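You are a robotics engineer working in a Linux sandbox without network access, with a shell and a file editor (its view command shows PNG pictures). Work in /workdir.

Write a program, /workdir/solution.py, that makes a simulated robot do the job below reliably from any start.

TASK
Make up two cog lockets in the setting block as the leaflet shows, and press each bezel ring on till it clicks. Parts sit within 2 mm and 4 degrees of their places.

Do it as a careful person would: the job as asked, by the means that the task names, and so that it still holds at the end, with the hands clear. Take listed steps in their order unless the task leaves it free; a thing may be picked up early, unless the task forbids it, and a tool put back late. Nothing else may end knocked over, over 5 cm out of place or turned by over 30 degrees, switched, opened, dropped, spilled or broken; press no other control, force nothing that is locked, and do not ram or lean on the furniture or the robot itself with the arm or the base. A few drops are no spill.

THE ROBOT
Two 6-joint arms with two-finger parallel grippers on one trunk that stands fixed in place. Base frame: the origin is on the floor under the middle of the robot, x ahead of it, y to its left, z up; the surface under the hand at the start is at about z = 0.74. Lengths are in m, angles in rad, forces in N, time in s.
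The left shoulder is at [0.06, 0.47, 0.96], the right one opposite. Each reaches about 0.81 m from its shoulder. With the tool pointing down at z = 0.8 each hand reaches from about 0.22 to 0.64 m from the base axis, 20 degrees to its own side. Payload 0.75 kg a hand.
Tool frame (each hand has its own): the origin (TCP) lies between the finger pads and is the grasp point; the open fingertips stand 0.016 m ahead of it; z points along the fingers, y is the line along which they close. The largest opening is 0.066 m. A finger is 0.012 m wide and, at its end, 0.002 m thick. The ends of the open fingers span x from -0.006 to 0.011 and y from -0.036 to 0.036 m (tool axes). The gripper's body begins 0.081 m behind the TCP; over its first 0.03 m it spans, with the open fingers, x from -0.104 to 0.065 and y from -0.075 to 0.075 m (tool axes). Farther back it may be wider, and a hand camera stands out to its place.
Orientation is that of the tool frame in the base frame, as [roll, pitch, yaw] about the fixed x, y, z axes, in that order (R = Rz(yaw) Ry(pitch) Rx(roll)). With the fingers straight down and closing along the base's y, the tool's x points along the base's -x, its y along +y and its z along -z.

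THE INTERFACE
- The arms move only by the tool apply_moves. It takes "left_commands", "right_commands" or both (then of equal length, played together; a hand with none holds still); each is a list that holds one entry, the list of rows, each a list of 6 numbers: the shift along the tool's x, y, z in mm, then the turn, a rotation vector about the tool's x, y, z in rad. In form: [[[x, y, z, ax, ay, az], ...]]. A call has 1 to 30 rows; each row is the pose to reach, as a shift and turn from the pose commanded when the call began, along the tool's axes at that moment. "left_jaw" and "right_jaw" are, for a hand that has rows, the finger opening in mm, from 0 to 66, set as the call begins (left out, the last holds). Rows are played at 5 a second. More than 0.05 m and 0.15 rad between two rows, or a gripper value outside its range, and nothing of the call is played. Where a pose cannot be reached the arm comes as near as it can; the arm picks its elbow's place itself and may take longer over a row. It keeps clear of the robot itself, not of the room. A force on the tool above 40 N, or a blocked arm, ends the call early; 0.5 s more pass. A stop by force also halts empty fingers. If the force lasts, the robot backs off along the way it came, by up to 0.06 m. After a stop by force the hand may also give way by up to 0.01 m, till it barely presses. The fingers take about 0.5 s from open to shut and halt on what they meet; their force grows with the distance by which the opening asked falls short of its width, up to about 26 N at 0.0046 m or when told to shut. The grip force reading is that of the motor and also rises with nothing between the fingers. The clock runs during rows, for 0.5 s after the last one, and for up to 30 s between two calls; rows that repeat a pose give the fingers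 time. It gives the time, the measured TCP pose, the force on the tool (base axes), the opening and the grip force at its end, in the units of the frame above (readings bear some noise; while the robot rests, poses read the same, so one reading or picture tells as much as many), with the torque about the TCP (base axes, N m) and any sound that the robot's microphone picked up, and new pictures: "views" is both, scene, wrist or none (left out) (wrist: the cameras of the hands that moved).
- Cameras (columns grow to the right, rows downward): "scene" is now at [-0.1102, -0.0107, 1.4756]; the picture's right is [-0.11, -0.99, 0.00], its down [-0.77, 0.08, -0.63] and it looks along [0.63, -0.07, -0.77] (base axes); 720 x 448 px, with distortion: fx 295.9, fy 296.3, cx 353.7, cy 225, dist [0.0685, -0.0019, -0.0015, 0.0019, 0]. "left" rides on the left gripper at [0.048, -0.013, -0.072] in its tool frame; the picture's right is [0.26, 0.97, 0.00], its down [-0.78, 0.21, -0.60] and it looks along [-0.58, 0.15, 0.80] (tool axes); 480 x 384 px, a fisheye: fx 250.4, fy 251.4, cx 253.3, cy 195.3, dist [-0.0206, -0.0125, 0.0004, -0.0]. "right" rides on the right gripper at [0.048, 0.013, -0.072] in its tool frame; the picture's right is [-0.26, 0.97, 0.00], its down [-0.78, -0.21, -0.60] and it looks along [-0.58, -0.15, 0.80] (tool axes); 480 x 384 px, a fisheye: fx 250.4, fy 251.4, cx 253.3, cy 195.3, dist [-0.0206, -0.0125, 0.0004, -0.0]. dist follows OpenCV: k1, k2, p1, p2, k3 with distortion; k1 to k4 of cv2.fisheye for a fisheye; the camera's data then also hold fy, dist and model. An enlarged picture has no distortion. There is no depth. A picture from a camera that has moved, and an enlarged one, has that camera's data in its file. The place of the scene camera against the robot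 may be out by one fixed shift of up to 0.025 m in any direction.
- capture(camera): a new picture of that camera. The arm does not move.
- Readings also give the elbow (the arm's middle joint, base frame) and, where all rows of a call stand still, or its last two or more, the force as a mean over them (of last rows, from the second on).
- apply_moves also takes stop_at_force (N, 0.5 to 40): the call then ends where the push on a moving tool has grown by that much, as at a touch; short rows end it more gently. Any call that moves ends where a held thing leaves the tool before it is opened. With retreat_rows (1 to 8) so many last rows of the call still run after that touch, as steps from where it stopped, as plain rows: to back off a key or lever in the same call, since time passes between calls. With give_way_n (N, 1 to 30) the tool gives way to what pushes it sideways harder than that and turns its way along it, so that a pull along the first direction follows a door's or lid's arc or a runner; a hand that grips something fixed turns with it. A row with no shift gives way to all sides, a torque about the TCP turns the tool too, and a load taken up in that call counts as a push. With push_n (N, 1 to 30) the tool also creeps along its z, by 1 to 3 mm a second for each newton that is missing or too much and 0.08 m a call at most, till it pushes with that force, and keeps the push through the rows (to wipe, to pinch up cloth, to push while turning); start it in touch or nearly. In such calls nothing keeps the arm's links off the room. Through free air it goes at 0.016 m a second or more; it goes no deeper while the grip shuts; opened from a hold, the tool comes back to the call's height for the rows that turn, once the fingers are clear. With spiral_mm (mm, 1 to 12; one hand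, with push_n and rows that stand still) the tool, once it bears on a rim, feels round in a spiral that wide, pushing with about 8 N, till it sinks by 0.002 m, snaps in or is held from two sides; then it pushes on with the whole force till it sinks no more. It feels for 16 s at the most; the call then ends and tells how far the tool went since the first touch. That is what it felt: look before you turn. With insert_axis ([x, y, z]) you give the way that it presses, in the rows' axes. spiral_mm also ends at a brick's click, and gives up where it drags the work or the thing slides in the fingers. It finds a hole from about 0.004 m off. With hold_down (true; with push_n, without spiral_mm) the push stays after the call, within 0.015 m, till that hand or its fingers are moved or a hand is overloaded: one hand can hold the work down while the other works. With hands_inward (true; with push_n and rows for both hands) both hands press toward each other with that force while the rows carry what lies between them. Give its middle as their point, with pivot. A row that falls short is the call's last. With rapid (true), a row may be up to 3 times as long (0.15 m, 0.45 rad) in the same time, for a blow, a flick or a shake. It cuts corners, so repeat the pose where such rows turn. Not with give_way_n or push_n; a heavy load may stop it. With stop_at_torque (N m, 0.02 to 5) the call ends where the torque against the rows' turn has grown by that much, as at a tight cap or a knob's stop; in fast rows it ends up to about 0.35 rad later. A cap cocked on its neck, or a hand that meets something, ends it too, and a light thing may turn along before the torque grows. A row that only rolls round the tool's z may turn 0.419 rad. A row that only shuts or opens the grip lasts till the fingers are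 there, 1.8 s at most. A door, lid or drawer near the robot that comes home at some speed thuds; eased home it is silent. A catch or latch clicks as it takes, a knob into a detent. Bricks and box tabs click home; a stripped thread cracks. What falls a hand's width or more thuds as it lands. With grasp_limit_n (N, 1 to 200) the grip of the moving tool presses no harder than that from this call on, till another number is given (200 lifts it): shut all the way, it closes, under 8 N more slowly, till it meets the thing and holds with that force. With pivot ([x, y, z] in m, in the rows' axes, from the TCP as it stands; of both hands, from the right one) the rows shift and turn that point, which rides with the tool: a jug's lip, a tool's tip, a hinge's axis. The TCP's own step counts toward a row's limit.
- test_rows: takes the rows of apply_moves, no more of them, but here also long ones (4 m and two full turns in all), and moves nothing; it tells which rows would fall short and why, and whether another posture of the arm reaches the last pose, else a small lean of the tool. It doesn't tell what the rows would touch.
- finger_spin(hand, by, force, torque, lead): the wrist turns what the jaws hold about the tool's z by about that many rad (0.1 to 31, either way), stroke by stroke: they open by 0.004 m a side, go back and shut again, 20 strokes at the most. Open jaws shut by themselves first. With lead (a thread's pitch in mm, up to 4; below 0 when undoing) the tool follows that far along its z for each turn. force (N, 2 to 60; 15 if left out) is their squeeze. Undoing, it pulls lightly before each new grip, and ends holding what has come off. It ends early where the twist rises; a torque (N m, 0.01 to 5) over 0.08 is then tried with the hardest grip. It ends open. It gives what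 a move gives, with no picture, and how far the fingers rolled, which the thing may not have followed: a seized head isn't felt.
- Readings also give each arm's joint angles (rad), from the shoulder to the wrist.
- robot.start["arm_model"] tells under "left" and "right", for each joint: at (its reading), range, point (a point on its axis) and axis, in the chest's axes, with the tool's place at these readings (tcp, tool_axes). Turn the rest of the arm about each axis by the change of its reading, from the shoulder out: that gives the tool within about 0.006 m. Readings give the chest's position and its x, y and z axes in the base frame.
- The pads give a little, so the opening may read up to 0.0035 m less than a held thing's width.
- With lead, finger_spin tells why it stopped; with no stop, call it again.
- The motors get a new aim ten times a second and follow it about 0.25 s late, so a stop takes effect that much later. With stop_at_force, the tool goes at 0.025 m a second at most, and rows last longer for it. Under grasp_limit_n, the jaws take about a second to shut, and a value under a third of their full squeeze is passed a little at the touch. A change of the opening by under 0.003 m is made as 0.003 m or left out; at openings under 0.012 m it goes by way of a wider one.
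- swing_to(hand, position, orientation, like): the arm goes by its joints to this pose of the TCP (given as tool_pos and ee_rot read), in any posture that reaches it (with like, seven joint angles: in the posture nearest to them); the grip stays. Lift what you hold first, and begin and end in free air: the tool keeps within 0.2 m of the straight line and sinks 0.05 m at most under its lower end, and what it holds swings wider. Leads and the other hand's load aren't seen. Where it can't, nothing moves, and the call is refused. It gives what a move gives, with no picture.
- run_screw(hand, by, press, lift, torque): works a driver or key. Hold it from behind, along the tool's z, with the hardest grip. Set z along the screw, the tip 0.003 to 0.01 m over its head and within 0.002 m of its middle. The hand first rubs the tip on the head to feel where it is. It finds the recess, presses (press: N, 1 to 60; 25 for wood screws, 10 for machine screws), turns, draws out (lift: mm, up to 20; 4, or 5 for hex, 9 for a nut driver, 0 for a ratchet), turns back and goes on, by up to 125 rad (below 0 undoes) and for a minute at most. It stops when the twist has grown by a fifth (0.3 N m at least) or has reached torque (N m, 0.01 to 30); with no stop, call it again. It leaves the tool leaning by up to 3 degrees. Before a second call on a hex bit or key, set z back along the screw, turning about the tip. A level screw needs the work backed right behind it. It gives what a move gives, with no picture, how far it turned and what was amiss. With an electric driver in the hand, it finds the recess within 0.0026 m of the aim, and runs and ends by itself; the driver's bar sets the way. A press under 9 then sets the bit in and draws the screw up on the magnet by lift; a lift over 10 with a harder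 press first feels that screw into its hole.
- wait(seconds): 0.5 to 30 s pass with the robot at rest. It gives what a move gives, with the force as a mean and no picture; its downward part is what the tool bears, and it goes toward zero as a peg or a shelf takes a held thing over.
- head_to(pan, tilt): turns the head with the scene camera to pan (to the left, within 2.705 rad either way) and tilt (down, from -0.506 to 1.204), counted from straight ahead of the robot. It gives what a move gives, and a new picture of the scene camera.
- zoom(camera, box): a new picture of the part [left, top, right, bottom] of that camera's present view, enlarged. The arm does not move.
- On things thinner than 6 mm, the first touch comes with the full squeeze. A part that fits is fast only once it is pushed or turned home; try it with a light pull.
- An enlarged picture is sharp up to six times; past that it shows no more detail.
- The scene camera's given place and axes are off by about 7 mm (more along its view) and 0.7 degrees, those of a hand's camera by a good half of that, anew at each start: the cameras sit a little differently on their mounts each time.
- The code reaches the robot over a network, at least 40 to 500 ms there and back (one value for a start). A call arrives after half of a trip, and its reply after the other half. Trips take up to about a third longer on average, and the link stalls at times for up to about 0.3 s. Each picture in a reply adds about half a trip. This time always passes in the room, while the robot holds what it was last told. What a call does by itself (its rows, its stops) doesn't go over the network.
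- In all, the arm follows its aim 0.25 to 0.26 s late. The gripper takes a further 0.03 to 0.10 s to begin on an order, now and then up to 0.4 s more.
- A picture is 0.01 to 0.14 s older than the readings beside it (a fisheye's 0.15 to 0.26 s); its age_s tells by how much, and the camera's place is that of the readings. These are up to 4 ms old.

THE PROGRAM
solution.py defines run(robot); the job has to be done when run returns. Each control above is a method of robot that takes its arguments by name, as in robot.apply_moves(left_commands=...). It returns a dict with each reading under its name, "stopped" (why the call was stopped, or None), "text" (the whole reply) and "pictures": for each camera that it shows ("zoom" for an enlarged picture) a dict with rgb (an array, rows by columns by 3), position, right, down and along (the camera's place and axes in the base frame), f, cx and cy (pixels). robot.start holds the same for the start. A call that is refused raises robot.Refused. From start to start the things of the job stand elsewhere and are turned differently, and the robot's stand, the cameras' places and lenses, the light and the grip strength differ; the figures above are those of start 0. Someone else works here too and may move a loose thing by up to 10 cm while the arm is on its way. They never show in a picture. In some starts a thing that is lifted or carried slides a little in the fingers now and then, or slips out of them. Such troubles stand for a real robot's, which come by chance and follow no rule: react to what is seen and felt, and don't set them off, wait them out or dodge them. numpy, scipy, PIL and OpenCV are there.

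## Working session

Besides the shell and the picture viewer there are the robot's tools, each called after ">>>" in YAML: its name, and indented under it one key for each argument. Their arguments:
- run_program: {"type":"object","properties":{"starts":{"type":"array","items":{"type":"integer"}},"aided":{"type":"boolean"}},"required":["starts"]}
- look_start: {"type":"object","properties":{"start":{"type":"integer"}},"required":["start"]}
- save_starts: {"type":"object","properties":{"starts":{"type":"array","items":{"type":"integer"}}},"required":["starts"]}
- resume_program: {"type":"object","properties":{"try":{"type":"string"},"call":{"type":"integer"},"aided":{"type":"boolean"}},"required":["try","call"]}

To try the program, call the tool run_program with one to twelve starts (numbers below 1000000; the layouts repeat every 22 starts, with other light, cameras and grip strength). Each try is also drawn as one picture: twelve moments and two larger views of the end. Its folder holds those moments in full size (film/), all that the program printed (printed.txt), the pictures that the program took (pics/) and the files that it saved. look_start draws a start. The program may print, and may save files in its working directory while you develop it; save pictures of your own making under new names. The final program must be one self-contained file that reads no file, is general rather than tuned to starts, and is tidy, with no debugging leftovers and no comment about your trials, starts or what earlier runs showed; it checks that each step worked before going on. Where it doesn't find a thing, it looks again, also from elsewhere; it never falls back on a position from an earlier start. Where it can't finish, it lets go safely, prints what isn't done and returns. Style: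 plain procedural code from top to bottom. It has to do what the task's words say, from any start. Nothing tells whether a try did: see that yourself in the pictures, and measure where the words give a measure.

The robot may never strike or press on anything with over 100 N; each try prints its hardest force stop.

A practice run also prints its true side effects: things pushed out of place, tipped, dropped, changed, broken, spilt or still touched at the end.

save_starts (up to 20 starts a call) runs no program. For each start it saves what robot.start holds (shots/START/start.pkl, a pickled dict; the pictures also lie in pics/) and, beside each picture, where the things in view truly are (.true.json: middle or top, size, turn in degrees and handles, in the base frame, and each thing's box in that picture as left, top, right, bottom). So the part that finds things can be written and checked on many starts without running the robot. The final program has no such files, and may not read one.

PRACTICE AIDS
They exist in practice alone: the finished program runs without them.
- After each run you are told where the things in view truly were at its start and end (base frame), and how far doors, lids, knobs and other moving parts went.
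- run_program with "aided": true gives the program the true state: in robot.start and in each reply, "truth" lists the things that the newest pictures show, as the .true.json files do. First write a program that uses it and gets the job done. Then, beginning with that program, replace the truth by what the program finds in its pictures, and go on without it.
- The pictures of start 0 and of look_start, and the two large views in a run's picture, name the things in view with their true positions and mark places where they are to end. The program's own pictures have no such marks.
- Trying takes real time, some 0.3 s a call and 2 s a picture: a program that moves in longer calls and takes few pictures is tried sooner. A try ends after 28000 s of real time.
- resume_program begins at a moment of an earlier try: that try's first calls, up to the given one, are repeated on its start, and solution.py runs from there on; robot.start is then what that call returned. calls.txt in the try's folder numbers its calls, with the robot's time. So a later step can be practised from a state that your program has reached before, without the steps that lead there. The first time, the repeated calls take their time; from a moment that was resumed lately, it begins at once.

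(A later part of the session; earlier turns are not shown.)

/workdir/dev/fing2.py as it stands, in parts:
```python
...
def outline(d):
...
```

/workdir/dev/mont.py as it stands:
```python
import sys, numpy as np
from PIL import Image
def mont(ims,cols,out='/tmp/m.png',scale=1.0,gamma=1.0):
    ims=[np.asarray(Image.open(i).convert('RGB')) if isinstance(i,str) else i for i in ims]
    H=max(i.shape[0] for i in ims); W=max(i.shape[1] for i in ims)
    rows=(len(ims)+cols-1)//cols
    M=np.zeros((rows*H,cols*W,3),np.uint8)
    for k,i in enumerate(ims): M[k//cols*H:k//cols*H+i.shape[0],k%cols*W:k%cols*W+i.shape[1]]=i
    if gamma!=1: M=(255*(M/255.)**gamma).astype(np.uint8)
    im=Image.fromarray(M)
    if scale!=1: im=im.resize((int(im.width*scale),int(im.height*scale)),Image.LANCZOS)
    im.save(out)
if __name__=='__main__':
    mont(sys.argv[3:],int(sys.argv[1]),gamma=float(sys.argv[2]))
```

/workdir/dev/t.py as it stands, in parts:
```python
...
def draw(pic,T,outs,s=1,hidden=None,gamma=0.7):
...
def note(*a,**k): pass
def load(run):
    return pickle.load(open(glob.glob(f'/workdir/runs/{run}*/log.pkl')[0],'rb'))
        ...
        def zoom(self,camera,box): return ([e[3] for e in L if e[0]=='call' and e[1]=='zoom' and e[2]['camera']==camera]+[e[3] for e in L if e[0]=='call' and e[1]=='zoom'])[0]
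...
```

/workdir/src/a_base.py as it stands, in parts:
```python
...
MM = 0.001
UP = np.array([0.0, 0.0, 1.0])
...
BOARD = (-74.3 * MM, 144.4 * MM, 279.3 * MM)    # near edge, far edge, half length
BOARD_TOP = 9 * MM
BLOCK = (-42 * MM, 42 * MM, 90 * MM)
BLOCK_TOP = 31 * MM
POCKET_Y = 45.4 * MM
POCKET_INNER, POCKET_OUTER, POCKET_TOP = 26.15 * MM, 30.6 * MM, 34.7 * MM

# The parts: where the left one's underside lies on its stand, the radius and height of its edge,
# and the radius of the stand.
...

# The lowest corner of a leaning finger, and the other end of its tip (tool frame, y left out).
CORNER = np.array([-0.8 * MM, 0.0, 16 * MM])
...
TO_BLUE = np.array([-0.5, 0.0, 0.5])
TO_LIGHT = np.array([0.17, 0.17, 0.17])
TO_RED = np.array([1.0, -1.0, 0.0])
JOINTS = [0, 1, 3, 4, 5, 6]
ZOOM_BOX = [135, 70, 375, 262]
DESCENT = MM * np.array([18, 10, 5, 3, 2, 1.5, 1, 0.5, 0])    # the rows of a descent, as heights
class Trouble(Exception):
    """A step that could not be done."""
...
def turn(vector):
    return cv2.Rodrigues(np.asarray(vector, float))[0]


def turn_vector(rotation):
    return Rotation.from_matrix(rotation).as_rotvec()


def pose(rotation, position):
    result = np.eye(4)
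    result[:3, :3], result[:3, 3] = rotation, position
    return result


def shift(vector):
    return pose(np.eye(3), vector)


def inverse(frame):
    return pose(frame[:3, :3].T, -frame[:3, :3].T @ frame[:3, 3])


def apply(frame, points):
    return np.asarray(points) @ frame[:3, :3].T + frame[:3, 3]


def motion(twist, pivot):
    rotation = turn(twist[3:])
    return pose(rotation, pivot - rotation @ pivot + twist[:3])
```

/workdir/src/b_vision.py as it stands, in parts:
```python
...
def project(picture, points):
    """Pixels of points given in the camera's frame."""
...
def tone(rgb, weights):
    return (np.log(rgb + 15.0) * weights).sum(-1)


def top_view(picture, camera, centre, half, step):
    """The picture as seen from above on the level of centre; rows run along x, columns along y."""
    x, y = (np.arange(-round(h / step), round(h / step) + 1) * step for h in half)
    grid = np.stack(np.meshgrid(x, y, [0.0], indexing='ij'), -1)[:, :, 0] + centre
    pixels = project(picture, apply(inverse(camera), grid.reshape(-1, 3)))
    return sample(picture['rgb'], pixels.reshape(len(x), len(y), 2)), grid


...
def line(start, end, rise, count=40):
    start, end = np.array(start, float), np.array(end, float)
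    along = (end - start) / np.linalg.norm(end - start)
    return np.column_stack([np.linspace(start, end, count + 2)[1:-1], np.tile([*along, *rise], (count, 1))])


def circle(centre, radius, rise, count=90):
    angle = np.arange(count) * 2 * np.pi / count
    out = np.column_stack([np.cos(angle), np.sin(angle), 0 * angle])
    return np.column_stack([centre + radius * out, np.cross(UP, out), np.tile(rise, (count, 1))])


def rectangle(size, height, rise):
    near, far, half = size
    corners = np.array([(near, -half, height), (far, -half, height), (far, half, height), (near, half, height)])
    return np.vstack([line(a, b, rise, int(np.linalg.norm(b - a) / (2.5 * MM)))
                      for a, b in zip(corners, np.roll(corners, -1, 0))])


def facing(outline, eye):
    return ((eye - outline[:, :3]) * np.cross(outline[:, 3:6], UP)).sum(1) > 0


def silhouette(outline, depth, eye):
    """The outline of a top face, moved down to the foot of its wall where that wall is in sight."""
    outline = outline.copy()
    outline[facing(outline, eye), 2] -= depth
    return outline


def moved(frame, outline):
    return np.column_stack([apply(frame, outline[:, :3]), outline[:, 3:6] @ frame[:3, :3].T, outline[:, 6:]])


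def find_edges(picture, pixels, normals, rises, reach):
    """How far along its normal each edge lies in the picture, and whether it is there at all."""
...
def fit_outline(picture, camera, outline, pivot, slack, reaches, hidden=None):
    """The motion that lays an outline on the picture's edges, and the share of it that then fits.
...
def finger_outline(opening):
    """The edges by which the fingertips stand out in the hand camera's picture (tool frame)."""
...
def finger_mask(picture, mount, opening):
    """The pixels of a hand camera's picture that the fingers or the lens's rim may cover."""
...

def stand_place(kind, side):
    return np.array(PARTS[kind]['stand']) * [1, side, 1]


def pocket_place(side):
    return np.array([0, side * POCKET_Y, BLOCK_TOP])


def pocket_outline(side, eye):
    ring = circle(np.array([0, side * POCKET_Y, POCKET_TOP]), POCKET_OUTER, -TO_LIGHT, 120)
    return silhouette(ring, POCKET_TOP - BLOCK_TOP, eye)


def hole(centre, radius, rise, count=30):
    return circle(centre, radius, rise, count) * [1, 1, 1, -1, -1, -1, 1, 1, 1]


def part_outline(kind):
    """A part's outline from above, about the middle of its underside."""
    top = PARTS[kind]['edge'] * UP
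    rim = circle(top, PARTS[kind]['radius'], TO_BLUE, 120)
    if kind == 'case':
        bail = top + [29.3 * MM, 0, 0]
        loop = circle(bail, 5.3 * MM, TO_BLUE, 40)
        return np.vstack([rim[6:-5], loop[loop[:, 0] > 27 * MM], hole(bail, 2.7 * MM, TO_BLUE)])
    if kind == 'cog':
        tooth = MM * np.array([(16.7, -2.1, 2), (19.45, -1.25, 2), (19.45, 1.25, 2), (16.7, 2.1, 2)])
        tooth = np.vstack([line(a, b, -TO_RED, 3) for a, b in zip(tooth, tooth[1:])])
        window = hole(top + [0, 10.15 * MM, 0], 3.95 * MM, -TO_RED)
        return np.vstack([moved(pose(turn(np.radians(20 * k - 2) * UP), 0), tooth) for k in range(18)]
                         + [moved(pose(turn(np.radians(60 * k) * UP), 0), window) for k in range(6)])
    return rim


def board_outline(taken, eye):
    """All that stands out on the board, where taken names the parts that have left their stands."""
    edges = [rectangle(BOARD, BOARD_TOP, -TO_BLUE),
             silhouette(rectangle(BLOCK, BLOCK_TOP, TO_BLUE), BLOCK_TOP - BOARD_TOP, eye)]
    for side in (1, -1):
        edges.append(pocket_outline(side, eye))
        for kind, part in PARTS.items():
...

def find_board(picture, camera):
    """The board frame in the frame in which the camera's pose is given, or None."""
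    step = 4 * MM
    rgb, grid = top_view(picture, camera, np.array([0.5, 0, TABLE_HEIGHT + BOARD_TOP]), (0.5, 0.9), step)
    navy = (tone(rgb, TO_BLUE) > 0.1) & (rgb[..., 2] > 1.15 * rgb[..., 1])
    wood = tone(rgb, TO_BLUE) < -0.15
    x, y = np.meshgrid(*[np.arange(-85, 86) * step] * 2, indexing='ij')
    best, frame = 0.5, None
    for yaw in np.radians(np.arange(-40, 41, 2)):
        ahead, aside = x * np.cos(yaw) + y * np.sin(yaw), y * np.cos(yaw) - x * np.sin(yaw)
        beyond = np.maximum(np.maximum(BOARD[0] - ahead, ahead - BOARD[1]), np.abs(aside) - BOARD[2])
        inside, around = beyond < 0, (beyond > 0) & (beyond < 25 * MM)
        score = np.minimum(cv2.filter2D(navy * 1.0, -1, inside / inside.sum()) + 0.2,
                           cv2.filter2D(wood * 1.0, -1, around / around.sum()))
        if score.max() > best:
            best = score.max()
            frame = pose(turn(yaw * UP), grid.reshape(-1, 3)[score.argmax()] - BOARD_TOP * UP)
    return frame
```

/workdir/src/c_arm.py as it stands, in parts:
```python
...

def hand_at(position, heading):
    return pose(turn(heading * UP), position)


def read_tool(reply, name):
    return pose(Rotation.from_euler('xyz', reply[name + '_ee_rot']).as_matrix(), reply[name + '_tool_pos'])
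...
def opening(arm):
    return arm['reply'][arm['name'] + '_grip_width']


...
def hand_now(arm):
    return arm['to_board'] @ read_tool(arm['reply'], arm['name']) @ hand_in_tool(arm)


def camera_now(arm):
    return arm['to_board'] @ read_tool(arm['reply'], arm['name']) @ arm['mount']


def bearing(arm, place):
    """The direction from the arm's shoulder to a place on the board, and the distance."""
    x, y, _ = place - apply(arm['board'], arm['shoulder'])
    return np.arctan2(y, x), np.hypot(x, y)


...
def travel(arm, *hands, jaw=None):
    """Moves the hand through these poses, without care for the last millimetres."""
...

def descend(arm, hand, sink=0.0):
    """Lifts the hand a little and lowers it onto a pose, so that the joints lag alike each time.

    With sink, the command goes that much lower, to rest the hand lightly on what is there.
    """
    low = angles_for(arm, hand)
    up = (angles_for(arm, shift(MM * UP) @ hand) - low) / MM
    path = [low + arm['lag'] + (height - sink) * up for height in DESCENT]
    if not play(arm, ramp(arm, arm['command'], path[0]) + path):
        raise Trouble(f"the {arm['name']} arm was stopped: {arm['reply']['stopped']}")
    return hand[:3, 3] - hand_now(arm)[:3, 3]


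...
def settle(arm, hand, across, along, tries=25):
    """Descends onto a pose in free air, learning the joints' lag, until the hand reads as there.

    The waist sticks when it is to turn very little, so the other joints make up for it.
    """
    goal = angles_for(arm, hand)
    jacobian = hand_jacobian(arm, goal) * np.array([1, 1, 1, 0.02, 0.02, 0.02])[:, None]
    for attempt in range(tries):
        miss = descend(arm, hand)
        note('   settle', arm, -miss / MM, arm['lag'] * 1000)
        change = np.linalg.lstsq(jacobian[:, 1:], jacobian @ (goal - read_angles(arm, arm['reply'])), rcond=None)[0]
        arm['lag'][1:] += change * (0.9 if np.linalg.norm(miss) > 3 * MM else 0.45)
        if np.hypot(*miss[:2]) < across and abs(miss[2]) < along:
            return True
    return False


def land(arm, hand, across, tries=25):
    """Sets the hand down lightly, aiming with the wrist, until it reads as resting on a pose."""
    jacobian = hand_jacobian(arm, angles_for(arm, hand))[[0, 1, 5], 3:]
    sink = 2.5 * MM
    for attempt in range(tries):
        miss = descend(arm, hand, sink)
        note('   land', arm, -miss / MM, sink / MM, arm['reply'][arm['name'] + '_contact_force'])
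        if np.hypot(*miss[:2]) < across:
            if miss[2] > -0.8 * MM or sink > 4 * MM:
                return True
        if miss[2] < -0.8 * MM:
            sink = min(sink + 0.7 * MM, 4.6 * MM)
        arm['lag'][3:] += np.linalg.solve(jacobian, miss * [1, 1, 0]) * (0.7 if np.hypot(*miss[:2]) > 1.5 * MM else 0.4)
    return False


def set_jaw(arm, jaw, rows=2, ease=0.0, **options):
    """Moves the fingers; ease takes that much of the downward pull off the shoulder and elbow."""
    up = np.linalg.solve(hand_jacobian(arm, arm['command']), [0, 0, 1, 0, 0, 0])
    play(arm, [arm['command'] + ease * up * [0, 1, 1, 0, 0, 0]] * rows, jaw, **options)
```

```bash
cd /workdir && python3 - <<'E'
s=open('src/a_base.py').read()
old=s[s.index("# The parts: where"):s.index("# The lowest corner")]
new='''# The parts, in the leaflet's order: where the left one's underside lies on its stand, the radius
# of the stand, the radius and height of the part's edge, how far over the fingers' corners its
# underside is to be held, how high it lies over the block in the end, and the turn after which it
# looks the same again.
PARTS = {
    'case': dict(stand=(-15, 145, 19), post=15, radius=25.6, edge=7.4, grip=-2.5, seat=0, period=360),
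    'disc': dict(stand=(-15, 225, 21), post=11.8, radius=20, edge=1, grip=2.2, seat=4.5, period=0),
    'cog': dict(stand=(97, 65, 21), post=11.8, radius=19.2, edge=2, grip=1.8, seat=5.5, period=60),
    'lens': dict(stand=(80, 145, 21), post=11.8, radius=19.9, edge=3, grip=1.0, seat=7.5, period=0),
    'bezel': dict(stand=(80, 228, 21), post=23, radius=25.5, edge=4.4, grip=-0.8, seat=7.4, period=0),
}
PARTS = {kind: {key: np.radians(value) if key == 'period' else MM * np.array(value) for key, value in part.items()}
         for kind, part in PARTS.items()}
NECK_TOP, NECK_LINE = 11.5 * MM, 22.8 * MM    # the case's neck, and the dark line round its top
BAIL = np.array([29.3, 0, 7.4]) * MM

'''
s=s.replace(old,new)
s=s.replace("ZOOM_BOX =","STIFFNESS = np.array([200, 200, 210, 30, 95, 10])    # of the joints, in N m for each rad\nZOOM_BOX =")
s=s.replace('''def motion(twist, pivot):''','''def level(position, yaw):
    return pose(turn(yaw * UP), position)


def yaw_of(frame):
    return np.arctan2(frame[1, 0], frame[0, 0])


def motion(twist, pivot):''')
open('src/a_base.py','w').write(s)

s=open('src/b_vision.py').read()
i=s.index("def stand_place"); j=s.index("def find_board")
s=s[:i]+'''def stand_place(kind, side):
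    return PARTS[kind]['stand'] * [1, side, 1]


def pocket_place(side):
    return np.array([0, side * POCKET_Y, BLOCK_TOP])


def hole(centre, radius, rise, count=30):
    return circle(centre, radius, rise, count) * [1, 1, 1, -1, -1, -1, 1, 1, 1]


def ring_outline():
    """The outer edge of a pocket's white ring, about the middle of the pocket's floor."""
    return circle((POCKET_TOP - BLOCK_TOP) * UP, POCKET_OUTER, -TO_LIGHT, 120)


def block_outline(eye):
    rings = [silhouette(moved(shift(pocket_place(side)), ring_outline()), POCKET_TOP - BLOCK_TOP, eye) for side in (1, -1)]
    return np.vstack(rings + [silhouette(rectangle(BLOCK, BLOCK_TOP, TO_BLUE), BLOCK_TOP - BOARD_TOP, eye)])


def part_outline(kind):
    """A part's outline from above, about the middle of its underside."""
    top = PARTS[kind]['edge'] * UP
    rim = circle(top, PARTS[kind]['radius'], TO_BLUE, 120)
    if kind == 'case':
        loop = circle(BAIL, 5.3 * MM, TO_BLUE, 40)
        return np.vstack([rim[6:-5], loop[loop[:, 0] > 27 * MM], hole(BAIL, 2.7 * MM, TO_BLUE)])
    if kind == 'cog':
        tooth = MM * np.array([(16.45, -2.07, 2), (19.15, -1.23, 2), (19.15, 1.23, 2), (16.45, 2.07, 2)])
        tooth = np.vstack([line(a, b, -TO_RED, 3) for a, b in zip(tooth, tooth[1:])])
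        window = hole(top + [0, 10 * MM, 0], 3.9 * MM, -TO_RED)
        return np.vstack([moved(level(0, np.radians(20 * k - 2)), tooth) for k in range(18)]
                         + [moved(level(0, np.radians(60 * k)), window) for k in range(6)])
    return rim


def board_outline(taken, eye):
    """All that stands out on the board, where taken names the parts that have left their stands."""
    edges = [rectangle(BOARD, BOARD_TOP, -TO_BLUE)]
    for side in (1, -1):
        for kind, part in PARTS.items():
            place = stand_place(kind, side)
            if (kind, side) in taken or kind == 'lens':
                top = circle(place, part['post'], TO_BLUE, 40)
                edges.append(top[~facing(top, eye)])
            elif kind != 'cog':
                top = circle(place + part['edge'] * UP, part['radius'], TO_BLUE, 60)
                edges.append(top[~facing(top, eye)])
    return np.vstack(edges)


def shade_map(view, rise, centre, half, step):
    """A tone of the picture as seen from above, where it is in sight, and the places of the pixels."""
    picture = view['picture']
    rgb, grid = top_view(picture, view['camera'], centre, (half, half), step)
    clear, _ = top_view(dict(picture, rgb=~view['hidden']), view['camera'], centre, (half, half), step)
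    return tone(rgb, rise), cv2.erode(np.uint8(clear > 0.99), np.ones((5, 5))), grid


def search(view, outline, near, reach, yaws, step):
    """The level pose, within reach of a place, at which an outline lies best on the picture's edges."""
    size = int(np.hypot(*outline[:, :2].T).max() / step) + 1
    height = outline[:, 2].mean() * UP
    shade, clear, grid = shade_map(view, outline[0, 6:], near + height, reach + size * step, step)
    slopes = np.array(np.gradient(cv2.GaussianBlur(shade, (0, 0), 1.2)))
    slopes *= clear / (np.hypot(*slopes) + 0.02)
    beyond = np.linalg.norm(grid - near - height, axis=2) > reach
    best, found = -1.0, None
    for yaw in yaws:
        turned = moved(level(0, yaw), outline)
        kernel = np.zeros((2 * size + 1, 2 * size + 1, 3))
        np.add.at(kernel, tuple(np.round(turned[:, :2].T / step).astype(int) + size), np.cross(turned[:, 3:6], UP))
        score = sum(cv2.filter2D(slopes[k], -1, kernel[..., k]) for k in (0, 1)) / len(outline) - beyond
        if score.max() > best:
            best, found = score.max(), level(grid.reshape(-1, 3)[score.argmax()] - height, yaw)
    return found, best


def find_neck(view, near, reach):
    """The middle of a case's underside, by the dark line round its neck, and how clear that is."""
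    step, height = 0.1 * MM, (NECK_TOP - 0.2 * MM) * UP
    light, clear, grid = shade_map(view, TO_LIGHT, near + height, NECK_LINE + reach + 2 * MM, step)
    dark = np.clip((cv2.GaussianBlur(light, (0, 0), 4) - cv2.GaussianBlur(light, (0, 0), 1.2)) / 0.015, -1, 1) * clear
    radii = np.hypot(*np.indices((481, 481)) - 240) * step
    rings = [np.exp(-((radii - NECK_LINE - more * MM) / (0.12 * MM)) ** 2) for more in (-0.2, 0, 0.2)]
    score = np.max([cv2.filter2D(dark, -1, ring / ring.sum()) for ring in rings], 0)
    score -= np.linalg.norm(grid - near - height, axis=2) > reach
    return grid.reshape(-1, 3)[score.argmax()] - height, score.max()


'''+s[j:]
open('src/b_vision.py','w').write(s)

s=open('src/c_arm.py').read()
s=s.replace('''def hand_at(position, heading):
    return pose(turn(heading * UP), position)


''','')
i=s.index("def land("); j=s.index("def set_jaw")
s=s[:i]+s[j:]
s=s.replace('''def descend(arm, hand, sink=0.0):
    """Lifts the hand a little and lowers it onto a pose, so that the joints lag alike each time.

    With sink, the command goes that much lower, to rest the hand lightly on what is there.
    """''','''def descend(arm, hand):
    """Lifts the hand a little and lowers it onto a pose, so that the joints lag alike each time."""''').replace("(height - sink) * up","height * up")
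s=s.replace("else 0.45)","else 0.4)")
open('src/c_arm.py','w').write(s)
E
cat > src/d_look.py <<'E'
# ---------------------------------------------------------------- looking

def take_view(arm, picture):
    """A hand camera's picture with the camera's and the hand's pose and the pixels that are hidden."""
    hidden = finger_mask(picture, inverse(arm['fingers']) @ arm['mount'], opening(arm))
    return dict(picture=picture, camera=camera_now(arm), hand=hand_now(arm), hidden=hidden)


def close_up(arm):
    """An enlarged view of what lies between the fingers."""
    view = take_view(arm, arm['robot'].zoom(camera=arm['name'], box=ZOOM_BOX)['pictures']['zoom'])
    note('close_up', arm, view=view)
    return view


def behind(view, kind, held):
    """The same view with the pixels of a held part hidden as well."""
    rim = circle(PARTS[kind]['edge'] * UP, PARTS[kind]['radius'] + 0.8 * MM, TO_BLUE)[:, :3]
    pixels = project(view['picture'], apply(inverse(view['camera']) @ view['hand'] @ held, rim))
    return dict(view, hidden=cv2.fillConvexPoly(np.uint8(view['hidden']), pixels.astype(np.int32), 1) > 0)


def locate(view, outline, guess, slack=(3 * MM, 3 * MM, 2 * MM), reaches=(10, 6, 4, 3)):
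    """The pose of a level thing that lies near a guess, and the share of its outline that fits."""
    change, share = fit_outline(view['picture'], view['camera'], moved(guess, outline), guess[:3, 3],
                                [*slack, 1e-5, 1e-5, 0.05], reaches, view['hidden'])
    note('  locate', None, round(share, 2), (change @ guess)[:3, 3] / MM, round(np.degrees(yaw_of(change @ guess)), 1), outline=moved(change @ guess, outline))
    return change @ guess, share


def look(arm, job, kind=None, held=None, spread=0.0):
    """Finds from a wide view where the hand truly is over the board, and where the block stands."""
    view = take_view(arm, arm['robot'].capture(camera=arm['name'])['pictures'][arm['name']])
    if kind:
        view = behind(view, kind, held)
    error, share = np.eye(4), 0.0
    steps = np.arange(-round(spread / 0.02), round(spread / 0.02) + 1) * 0.02
    for offset in [shift((x, y, 0)) for x in steps for y in steps]:
        guess = offset @ view['camera']
        change, fits = fit_outline(view['picture'], guess, board_outline(job['taken'], guess[:3, 3]), apply(guess, [0, 0, 0.11]),
                                   [0.01] * 3 + [0.05] * 3, (30, 30, 20, 12, 6, 4, 3), view['hidden'])
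        if fits > share:
            error, share = inverse(change) @ offset, fits
    note('look', arm, round(share, 2), (error @ view['hand'] - view['hand'])[:3, 3] / MM, np.degrees(turn_vector(error[:3, :3])), view=dict(view), error=error, taken=set(job['taken']), block=job['block'])
    if share < 0.4:
        raise Trouble('the board was not recognised')
    arm['to_board'] = error @ arm['to_board']
    view.update(camera=camera_now(arm), hand=hand_now(arm))
    eye = apply(inverse(job['block']), view['camera'][:3, 3])
    block, share = locate(view, block_outline(eye), job['block'], (3 * MM, 3 * MM, 1e-5), (12, 8, 4, 3))
    if share > 0.5 and np.linalg.norm(eye[:2]) < 0.13:
        job['block'] = block
    return view


def find_fingers(arm):
    """Measures where the fingers are against the hand's camera, over the bare table."""
    place = np.array([-0.135, arm['side'] * 0.26, 0.12])
    hand = level(place, bearing(arm, place)[0] + arm['side'] * 0.25)
    travel(arm, shift(0.08 * UP) @ hand, hand, jaw=45 * MM)
    picture = arm['robot'].zoom(camera=arm['name'], box=ZOOM_BOX)['pictures']['zoom']
    arm['fingers'], share = fit_outline(picture, arm['mount'], finger_outline(opening(arm)), CORNER,
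                                        [6 * MM] * 3 + [0.01] * 3, (45, 45, 30, 20, 10, 6, 4, 3))
    note('fingers', arm, share, (apply(arm['fingers'], CORNER) - CORNER) / MM)
    if share < 0.8:
        raise Trouble('the fingers were not recognised')


E
cat > dev/t13.py <<'E'
exec(open('/workdir/dev/t.py').read())
# board-only look against the logged full fits
for run in sys.argv[1:]:
    L=load(run); block=np.eye(4)
    for i,e in enumerate(L):
        if e[0]=='note' and e[1]=='PART': print(e[3][:2])
        if e[0]=='note' and e[1]=='look':
            pic=list(L[i-1][3]['pictures'].values())[0]; cam=e[4]['camera']; hid=e[4]['hidden']
            g=motion(np.array([0.005,-0.004,0.003,0.02,-0.02,0.02]),cam[:3,3])@cam
            ch,fits=fit_outline(pic,g,board_outline(e[4]['taken'],g[:3,3]),apply(g,[0,0,0.11]),[0.01]*3+[0.05]*3,(30,30,20,12,6,4,3),hid)
            c=inverse(ch)@g; v=dict(picture=pic,camera=c,hidden=hid)
            b,sh=locate(v,block_outline(apply(inverse(block),c[:3,3])),block,(3*MM,3*MM,1e-5),(12,8,4,3))
            if sh>.5: block=b
            print(i,e[2],'old',e[3][0],'new %.2f'%fits,(apply(c,[0,0,.11])-apply(cam,[0,0,.11]))/MM,np.degrees(turn_vector(c[:3,:3]@cam[:3,:3].T)),'block %.2f'%sh,b[:2,3]/MM,'%.1f'%np.degrees(yaw_of(b)),'cam',c[:3,3].round(2))
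E
python3 dev/t13.py 015_start0 015_start6 | head -60
```

```text
9 right old 0.93 new 0.98 [-0.72  0.25 -0.04] [-0.11 -0.23  0.05] block 0.86 [-0.53  0.23] 0.1 cam [-0.03 -0.26  0.26]
16 left old 0.9 new 0.99 [-1.17  0.45 -0.53] [-0.25 -0.43  0.06] block 0.91 [-0.04 -1.52] -0.0 cam [-0.01  0.25  0.25]
('case', -1)
20 right old 0.81 new 0.97 [-0.29  0.28  0.1 ] [ 0.03 -0.23 -0.01] block 0.75 [-0.14  0.84] -0.1 cam [-0.   -0.16  0.18]
26 right old 0.63 new 0.96 [-0.03  0.1   0.29] [ 0.35 -0.27 -0.19] block 0.74 [0.74 2.49] -0.6 cam [-0.01 -0.15  0.14]
108 right old 0.81 new 0.94 [-0.26  0.27 -0.47] [-0.19 -0.05  0.08] block 0.65 [-0.37 -0.37] 0.0 cam [ 0.01 -0.06  0.18]
114 right old 0.77 new 0.95 [ 0.38 -0.56 -0.72] [-0.45  0.62  0.23] block 0.57 [-0.28 -2.7 ] 0.2 cam [ 0.01 -0.05  0.15]
181 right old 0.59 new 1.00 [-3.58 -4.27 -1.99] [ 0.04 -1.79 -0.49] block 0.56 [-2.49 -4.31] -0.9 cam [ 0.01 -0.06  0.15]
('case', 1)
189 right old 0.93 new 0.97 [-0.13  0.   -0.11] [ 0.03 -0.08 -0.04] block 0.82 [-2.2  -3.43] -1.5 cam [-0.01  0.13  0.18]
195 right old 0.86 new 0.93 [ 0.01  0.   -0.04] [ 0.02  0.03 -0.  ] block 0.65 [-3.41 -3.47] -1.0 cam [-0.01  0.13  0.14]
265 right old 0.76 new 0.95 [-2.8  -5.44 -1.36] [ 1.16 -1.58 -0.6 ] block 0.52 [-3.72 -4.24] -1.8 cam [0.   0.04 0.16]
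271 right old 0.78 new 0.92 [-2.41 -4.42 -2.71] [ 1.33 -0.89 -0.72] block 0.58 [-4.29 -4.51] -2.0 cam [-0.    0.03  0.15]
368 right old 0.79 new 0.90 [-0.72 -5.05  1.04] [ 1.59 -1.19 -0.89] block 0.56 [-1.22 -4.42] -1.6 cam [0.   0.03 0.15]
('disc', -1)
376 right old 0.68 new 0.99 [-0.39 -0.1  -0.25] [ 0.15 -0.5   0.01] block 0.48 [-2.46 -1.59] -3.7 cam [-0.02 -0.24  0.15]
382 right old 0.69 new 0.97 [-0.13 -0.45  0.36] [-1.19 -0.6   1.42] block 0.56 [-1.96 -3.76] -3.2 cam [-0.   -0.24  0.13]
9 right old 0.9 new 0.93 [0.35 0.22 0.56] [-0.04  0.13 -0.  ] block 0.87 [-0.1   1.09] 0.1 cam [-0.01 -0.25  0.28]
16 left old 0.91 new 0.99 [0.72 0.01 0.75] [-0.07  0.28  0.01] block 0.81 [-0.06 -1.66] -0.2 cam [-0.01  0.25  0.25]
('case', -1)
20 right old 0.84 new 0.99 [-0.09  0.42  0.21] [-0.06 -0.07  0.  ] block 0.79 [-0.03  0.97] -0.0 cam [-0.   -0.15  0.19]
26 right old 0.66 new 0.97 [0.67 1.9  0.83] [-0.65  0.22  0.35] block 0.56 [-0.13  1.67] -0.0 cam [-0.   -0.15  0.15]
54 right old 0.84 new 0.95 [-0.03  0.01 -0.29] [-0.05 -0.02  0.04] block 0.68 [-0.01 -0.27] 0.1 cam [ 0.02 -0.05  0.19]
60 right old 0.76 new 0.99 [ 1.24 -0.62 -0.72] [-0.53  1.11  0.29] block 0.54 [ 0.31 -1.68] 0.1 cam [ 0.02 -0.05  0.16]
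133 right old 0.76 new 1.00 [-2.18 -2.93 -2.01] [-0.16 -0.58 -0.04] block 0.56 [-1.78 -2.95] -0.4 cam [ 0.01 -0.06  0.15]
('case', 1)
142 left old 0.58 new 0.98 [-2.67 -1.45 -0.68] [-0.42 -1.77  0.16] block 0.83 [-1.79 -3.92] -1.0 cam [-0.01  0.16  0.17]
148 left old 0.56 new 0.96 [-0.11 -0.07  0.15] [-0.66 -0.3   0.3 ] block 0.56 [-1.85 -4.18] -1.2 cam [-0.01  0.16  0.13]
180 left old 0.77 new 0.99 [-3.4  -3.9  -0.67] [ 0.93 -2.1  -0.44] block 0.73 [-2.15 -2.4 ] -0.7 cam [-0.    0.06  0.17]
188 left old 0.69 new 1.00 [-1.23 -2.94 -0.26] [ 0.99 -0.9  -0.54] block 0.57 [-1.19 -1.54] -0.5 cam [0.   0.05 0.15]
365 left old 0.63 new 1.00 [ 0.31 -3.19  1.54] [-0.18 -0.52  0.05] block 0.46 [ 0.08 -3.72] 0.0 cam [0.   0.05 0.15]
('disc', -1)
374 right old 0.76 new 0.99 [-1.74  0.61  0.12] [-0.58 -1.4   0.36] block 0.80 [-2.6 -0.8] -0.8 cam [-0.   -0.24  0.18]
380 right old 0.66 new 0.98 [-0.41  0.29  0.04] [-1.4  -0.63  0.89] block 0.59 [-1.85 -1.3 ] -2.0 cam [ 0.   -0.23  0.14]
420 right old 0.81 new 1.00 [-3.51 -4.11 -2.29] [ 0.74 -1.15 -0.36] block 0.74 [-2.14 -4.07] -0.2 cam [ 0.02 -0.05  0.19]
424 right old 0.72 new 1.00 [-3.44 -3.68 -1.8 ] [ 0.34 -1.54 -0.21] block 0.62 [-2.52 -3.64] -0.0 cam [ 0.01 -0.06  0.16]
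481 right old 0.77 new 1.00 [-2.3  -4.56 -0.68] [-0.07 -1.23  0.02] block 0.73 [-1.6  -4.65] 0.0 cam [ 0.02 -0.06  0.16]
('disc', 1)
490 left old 0.61 new 0.99 [-1.01  0.81  0.55] [-1.08 -1.02  0.14] block 0.73 [-2.71 -6.71] -0.8 cam [-0.02  0.23  0.18]
496 left old 0.78 new 0.98 [-0.02  0.01 -0.01] [-0.15 -0.05  0.06] block 0.38 [-3.68 -5.64] 0.2 cam [-0.01  0.24  0.13]
538 left old 0.78 new 1.00 [-3.42 -5.64 -1.72] [ 0.65 -1.77 -0.26] block 0.77 [-2.24 -4.01] -0.1 cam [-0.    0.05  0.18]
544 left old 0.72 new 0.99 [-2.03 -4.94 -1.03] [ 0.56 -1.17 -0.27] block 0.68 [-1.68 -3.83] -0.1 cam [0.   0.05 0.16]
649 left old 0.57 new 1.00 [ 0.47 -5.73  1.57] [-0.07 -0.35 -0.06] block 0.48 [-0.02 -5.73] -0.1 cam [0.   0.06 0.15]
('cog', -1)
658 right old 0.76 new 0.89 [-3.45 -6.16  3.67] [ 0.03 -1.84  0.  ] block 0.62 [-2.76 -6.05] 0.2 cam [ 0.1  -0.08  0.18]
662 right old 0.72 new 0.94 [-3.07 -6.33  4.13] [ 0.54 -2.23  0.17] block 0.61 [-3.13 -6.62] 0.5 cam [ 0.1  -0.08  0.15]
684 right old 0.72 new 0.96 [-4.92 -7.12 -1.95] [ 0.63 -2.2  -0.28] block 0.77 [-2.58 -6.96] -0.6 cam [ 0.   -0.06  0.19]
690 right old 0.72 new 0.97 [-4.65 -6.57 -2.66] [ 0.54 -2.53 -0.29] block 0.61 [-3.16 -6.97] -0.7 cam [-0.   -0.06  0.16]
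767 right old 0.77 new 0.97 [-3.29 -6.77 -1.  ] [-0.22 -1.96  0.06] block 0.68 [-2.33 -6.99] 0.0 cam [ 0.   -0.07  0.16]
('cog', 1)
776 left old 0.73 new 0.77 [ 2.84 -6.26 -3.54] [0.12 1.6  0.02] block 0.69 [ 1.86 -6.28] -1.2 cam [0.11 0.07 0.17]
784 left old 0.84 new 0.91 [ 0.04 -7.46 -1.23] [ 1.72 -0.61  0.58] block 0.80 [ 2.11 -8.57] 0.1 cam [0.1  0.07 0.13]
822 left old 0.73 new 0.93 [-4.38 -9.54  0.82] [ 1.83 -1.19  0.41] block 0.68 [-3.01 -7.58] 0.1 cam [-0.01  0.05  0.16]
828 left old 0.73 new 0.92 [-4.16 -9.35  0.97] [ 1.88 -1.1   0.34] block 0.66 [-3.08 -7.63] 0.0 cam [-0.    0.04  0.16]
939 left old 0.63 new 0.96 [-0.68 -5.98  0.36] [ 0.51 -0.78 -0.35] block 0.63 [-0.98 -6.05] -0.4 cam [0.   0.05 0.15]
('lens', -1)
948 right old 0.71 new 0.89 [-0.78 -0.16  0.47] [ 0.12 -0.37  0.08] block 0.70 [-3.4 -5.6] -0.4 cam [ 0.08 -0.17  0.19]
954 right old 0.69 new 0.83 [-0.67 -0.02  0.72] [ 0.32 -0.37  0.16] block 0.70 [-3.47 -4.8 ] -0.3 cam [ 0.09 -0.16  0.14]
982 right old 0.67 new 0.92 [-3.78 -6.55 -3.21] [ 0.89 -1.25 -0.37] block 0.69 [-2.64 -7.04] -0.4 cam [ 0.01 -0.06  0.19]
988 right old 0.66 new 0.91 [-3.83 -6.26 -3.05] [ 0.99 -1.63 -0.47] block 0.64 [-2.79 -6.94] -0.3 cam [ 0.   -0.07  0.16]
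```

```bash
cd /workdir && python3 - <<'E'
exec(open('/workdir/dev/t.py').read())
ims=[]
for run,idx in (('015_start0',(108,114)),('015_start6',(60,26))):
    L=load(run)
    for i in idx:
        e=L[i]; pic=list(L[i-1][3]['pictures'].values())[0]; cam=e[4]['camera']; hid=e[4]['hidden']
        g=cam
        O=board_outline(e[4]['taken'],g[:3,3])
        ch,fits=fit_outline(pic,g,O,apply(g,[0,0,0.11]),[0.01]*3+[0.05]*3,(30,30,20,12,6,4,3),hid)
        c=inverse(ch)@g; v=dict(picture=pic,camera=c,hidden=hid)
        B=block_outline(c[:3,3]); b,sh=locate(v,B,np.eye(4),(3*MM,3*MM,1e-5),(12,8,4,3))
        ims.append(draw(pic,c,[O,moved(b,B)],s=2,hidden=hid))
mont(ims,2)
E
```

```text
(no output)
```

View /tmp/m.png

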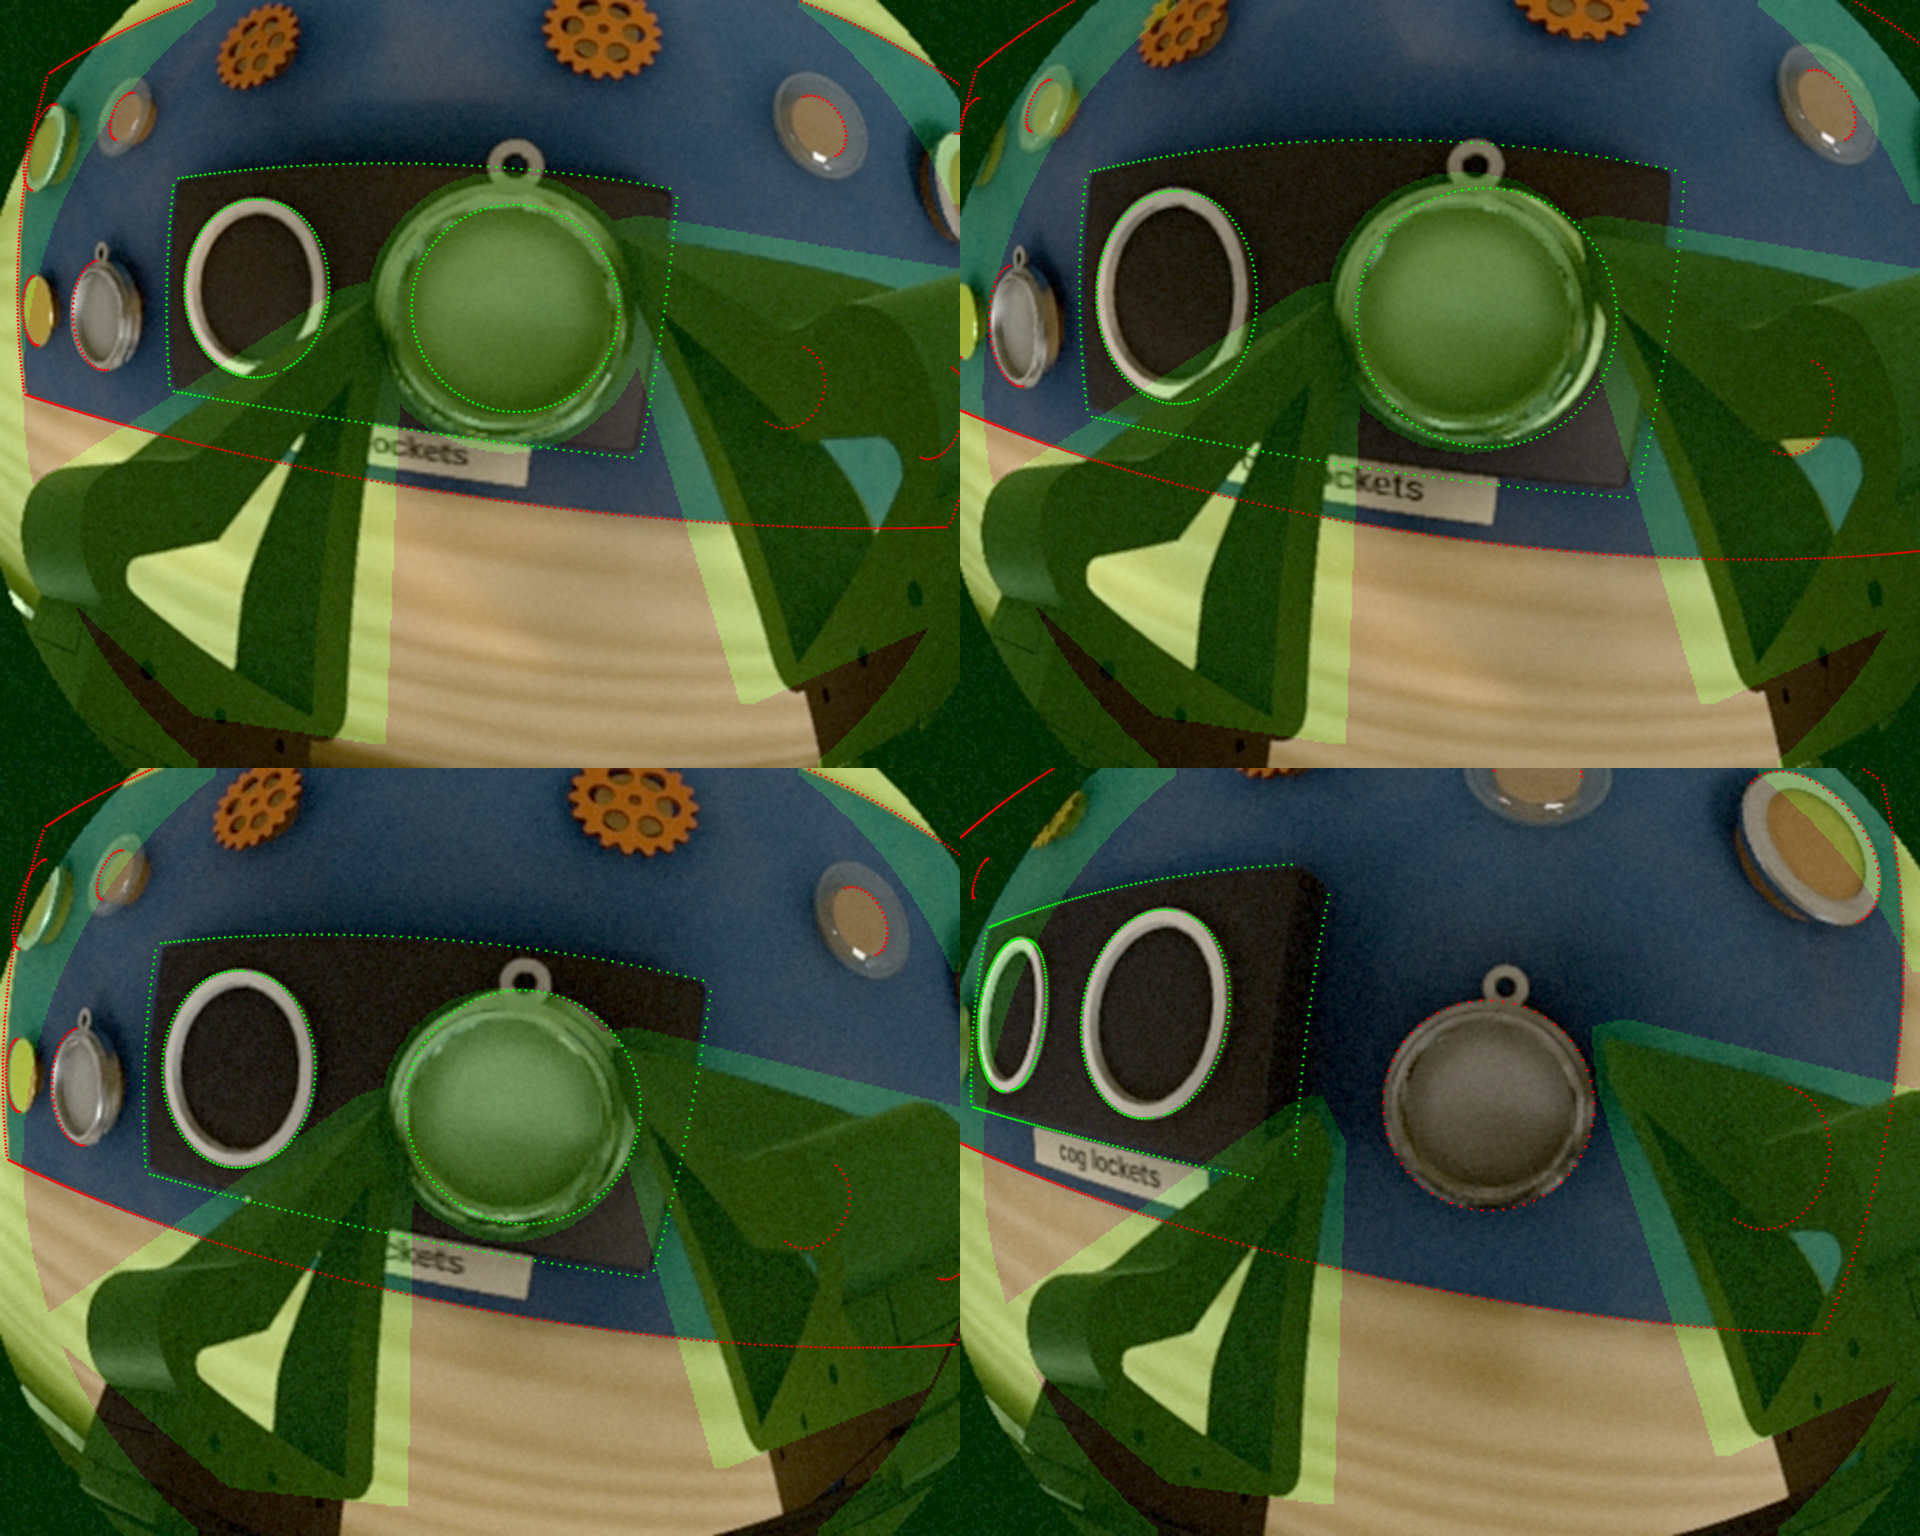

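```bash
cd /workdir && cat > dev/t14.py <<'E'
exec(open('/workdir/dev/t.py').read())
from scipy.optimize import least_squares
V=[]
for f in sorted(glob.glob('/workdir/runs/01[4567]*/log.pkl')):
    L=pickle.load(open(f,'rb')); n=0
    for i,e in enumerate(L):
        if e[0]=='note' and e[1]=='look':
            n+=1
            if '015' in f and n>6: break
            pic=list(L[i-1][3]['pictures'].values())[0]; g=e[4]['camera']; hid=e[4]['hidden']
            O=board_outline(e[4]['taken'],g[:3,3])
            ch,fits=fit_outline(pic,g,O,apply(g,[0,0,0.11]),[0.01]*3+[0.05]*3,(12,6,4,3),hid)
            V.append([pic,inverse(ch)@g,hid,e[4]['taken']])
print(len(V))
def model(p,eye):
    hx,hy,top,py,ro,rt=p*MM
    rings=[silhouette(circle(np.array([0,s*py,rt]),ro,-TO_LIGHT,120),rt-top,eye) for s in(1,-1)]
    near,far,half=-hx,hx,hy
    c=np.array([(near,-half,top),(far,-half,top),(far,half,top),(near,half,top)])
    R=np.vstack([line(a,b,TO_BLUE,40) for a,b in zip(c,np.roll(c,-1,0))])
    return np.vstack(rings+[R])
p=np.array([41.5,89,31,45.4,30.6,34.7])
for it,reach in enumerate((6,4,3,3)):
    obs=[]
    for pic,c,hid,taken in V:
        eye=c[:3,3]; M=model(p,eye); use=np.ones(len(M),bool); use[240:]=~facing(M[240:],eye); B=board_outline(taken,eye)
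        O=np.vstack([M,B]); use=np.r_[use,np.ones(len(B),bool)]
        now=moved(inverse(c),O); px=project(pic,now[:,:3]); al=project(pic,now[:,:3]+1e-4*now[:,3:6])-px
        nm=np.column_stack([-al[:,1],al[:,0]])/np.linalg.norm(al,axis=1)[:,None]
        seen=use&(now[:,2]>.02)&(px>6).all(1)&(px<[473,377]).all(1); seen[seen]=~hid[px[seen,1].astype(int),px[seen,0].astype(int)]
        off,found=find_edges(pic,px[seen],nm[seen],O[seen,6:],reach); idx=np.nonzero(seen)[0][found]
        obs.append((idx,nm[idx],(px[idx]*nm[idx]).sum(1)+off[found],B))
    def res1(p,tw,k):
        pic,c,hid,taken=V[k]; idx,nm,goal,B=obs[k]; O=np.vstack([model(p,c[:3,3]),B])
        return (project(pic,apply(inverse(motion(tw,c[:3,3])@c),O[idx,:3]))*nm).sum(1)-goal
    for gn in range(3):
        H=np.zeros((6,6)); g=np.zeros(6); keep=[]
        for k in range(len(V)):
            r=res1(p,np.zeros(6),k); w=1/(1+(r/0.5)**2)
            Jp=np.column_stack([(res1(p+0.01*e,np.zeros(6),k)-r)/0.01 for e in np.eye(6)]); Jc=np.column_stack([(res1(p,1e-5*e,k)-r)/1e-5 for e in np.eye(6)])
            A=np.linalg.inv(Jc.T@(Jc*w[:,None])); Bm=Jc.T@(Jp*w[:,None]); gc=Jc.T@(w*r)
            H+=Jp.T@(Jp*w[:,None])-Bm.T@A@Bm; g+=Jp.T@(w*r)-Bm.T@A@gc; keep.append((A,Bm,gc))
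        d=-np.linalg.solve(H,g); p=p+d
        for k,(A,Bm,gc) in enumerate(keep): V[k][1]=motion(-A@(gc+Bm@d),V[k][1][:3,3])@V[k][1]
    print(p,np.sqrt(np.diag(np.linalg.inv(H)))*.4)
E
python3 dev/t14.py
```

```text
32
[41.   87.64 32.19 45.41 30.72 36.65] [0.01 0.05 0.04 0.02 0.02 0.04]
[40.8  86.53 32.68 44.99 30.45 35.43] [0.02 0.05 0.04 0.02 0.01 0.04]
[40.7  85.63 33.21 44.91 30.56 35.21] [0.02 0.06 0.04 0.02 0.01 0.04]
[40.66 85.3  33.4  44.9  30.6  35.12] [0.02 0.06 0.04 0.02 0.01 0.04]
```

```bash
cd /workdir && sed -i 's/use\[240:\]=~facing(M\[240:\],eye)/use=~facing(M,eye)/; s/silhouette(circle(np.array(\[0,s\*py,rt\]),ro,-TO_LIGHT,120),rt-top,eye)/circle(np.array([0,s*py,rt]),ro,-TO_LIGHT,120)/; s/p=np.array(\[41.5,89,31,45.4,30.6,34.7\])/p=np.array([41,86,31,45,30.6,35])/; s/(6,4,3,3)):/(6,4,3,3,3)):/' dev/t14.py && python3 dev/t14.py
```

```text
32
[41.61 89.9  29.24 45.26 30.95 35.9 ] [0.03 0.08 0.09 0.03 0.02 0.05]
[41.64 89.75 29.3  45.05 30.61 34.99] [0.03 0.07 0.09 0.02 0.02 0.04]
[41.69 89.8  29.25 45.04 30.62 34.98] [0.02 0.07 0.09 0.02 0.02 0.04]
[41.69 89.81 29.25 45.04 30.62 34.98] [0.02 0.07 0.09 0.02 0.02 0.04]
[41.69 89.81 29.24 45.04 30.62 34.98] [0.02 0.07 0.09 0.02 0.02 0.04]
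```

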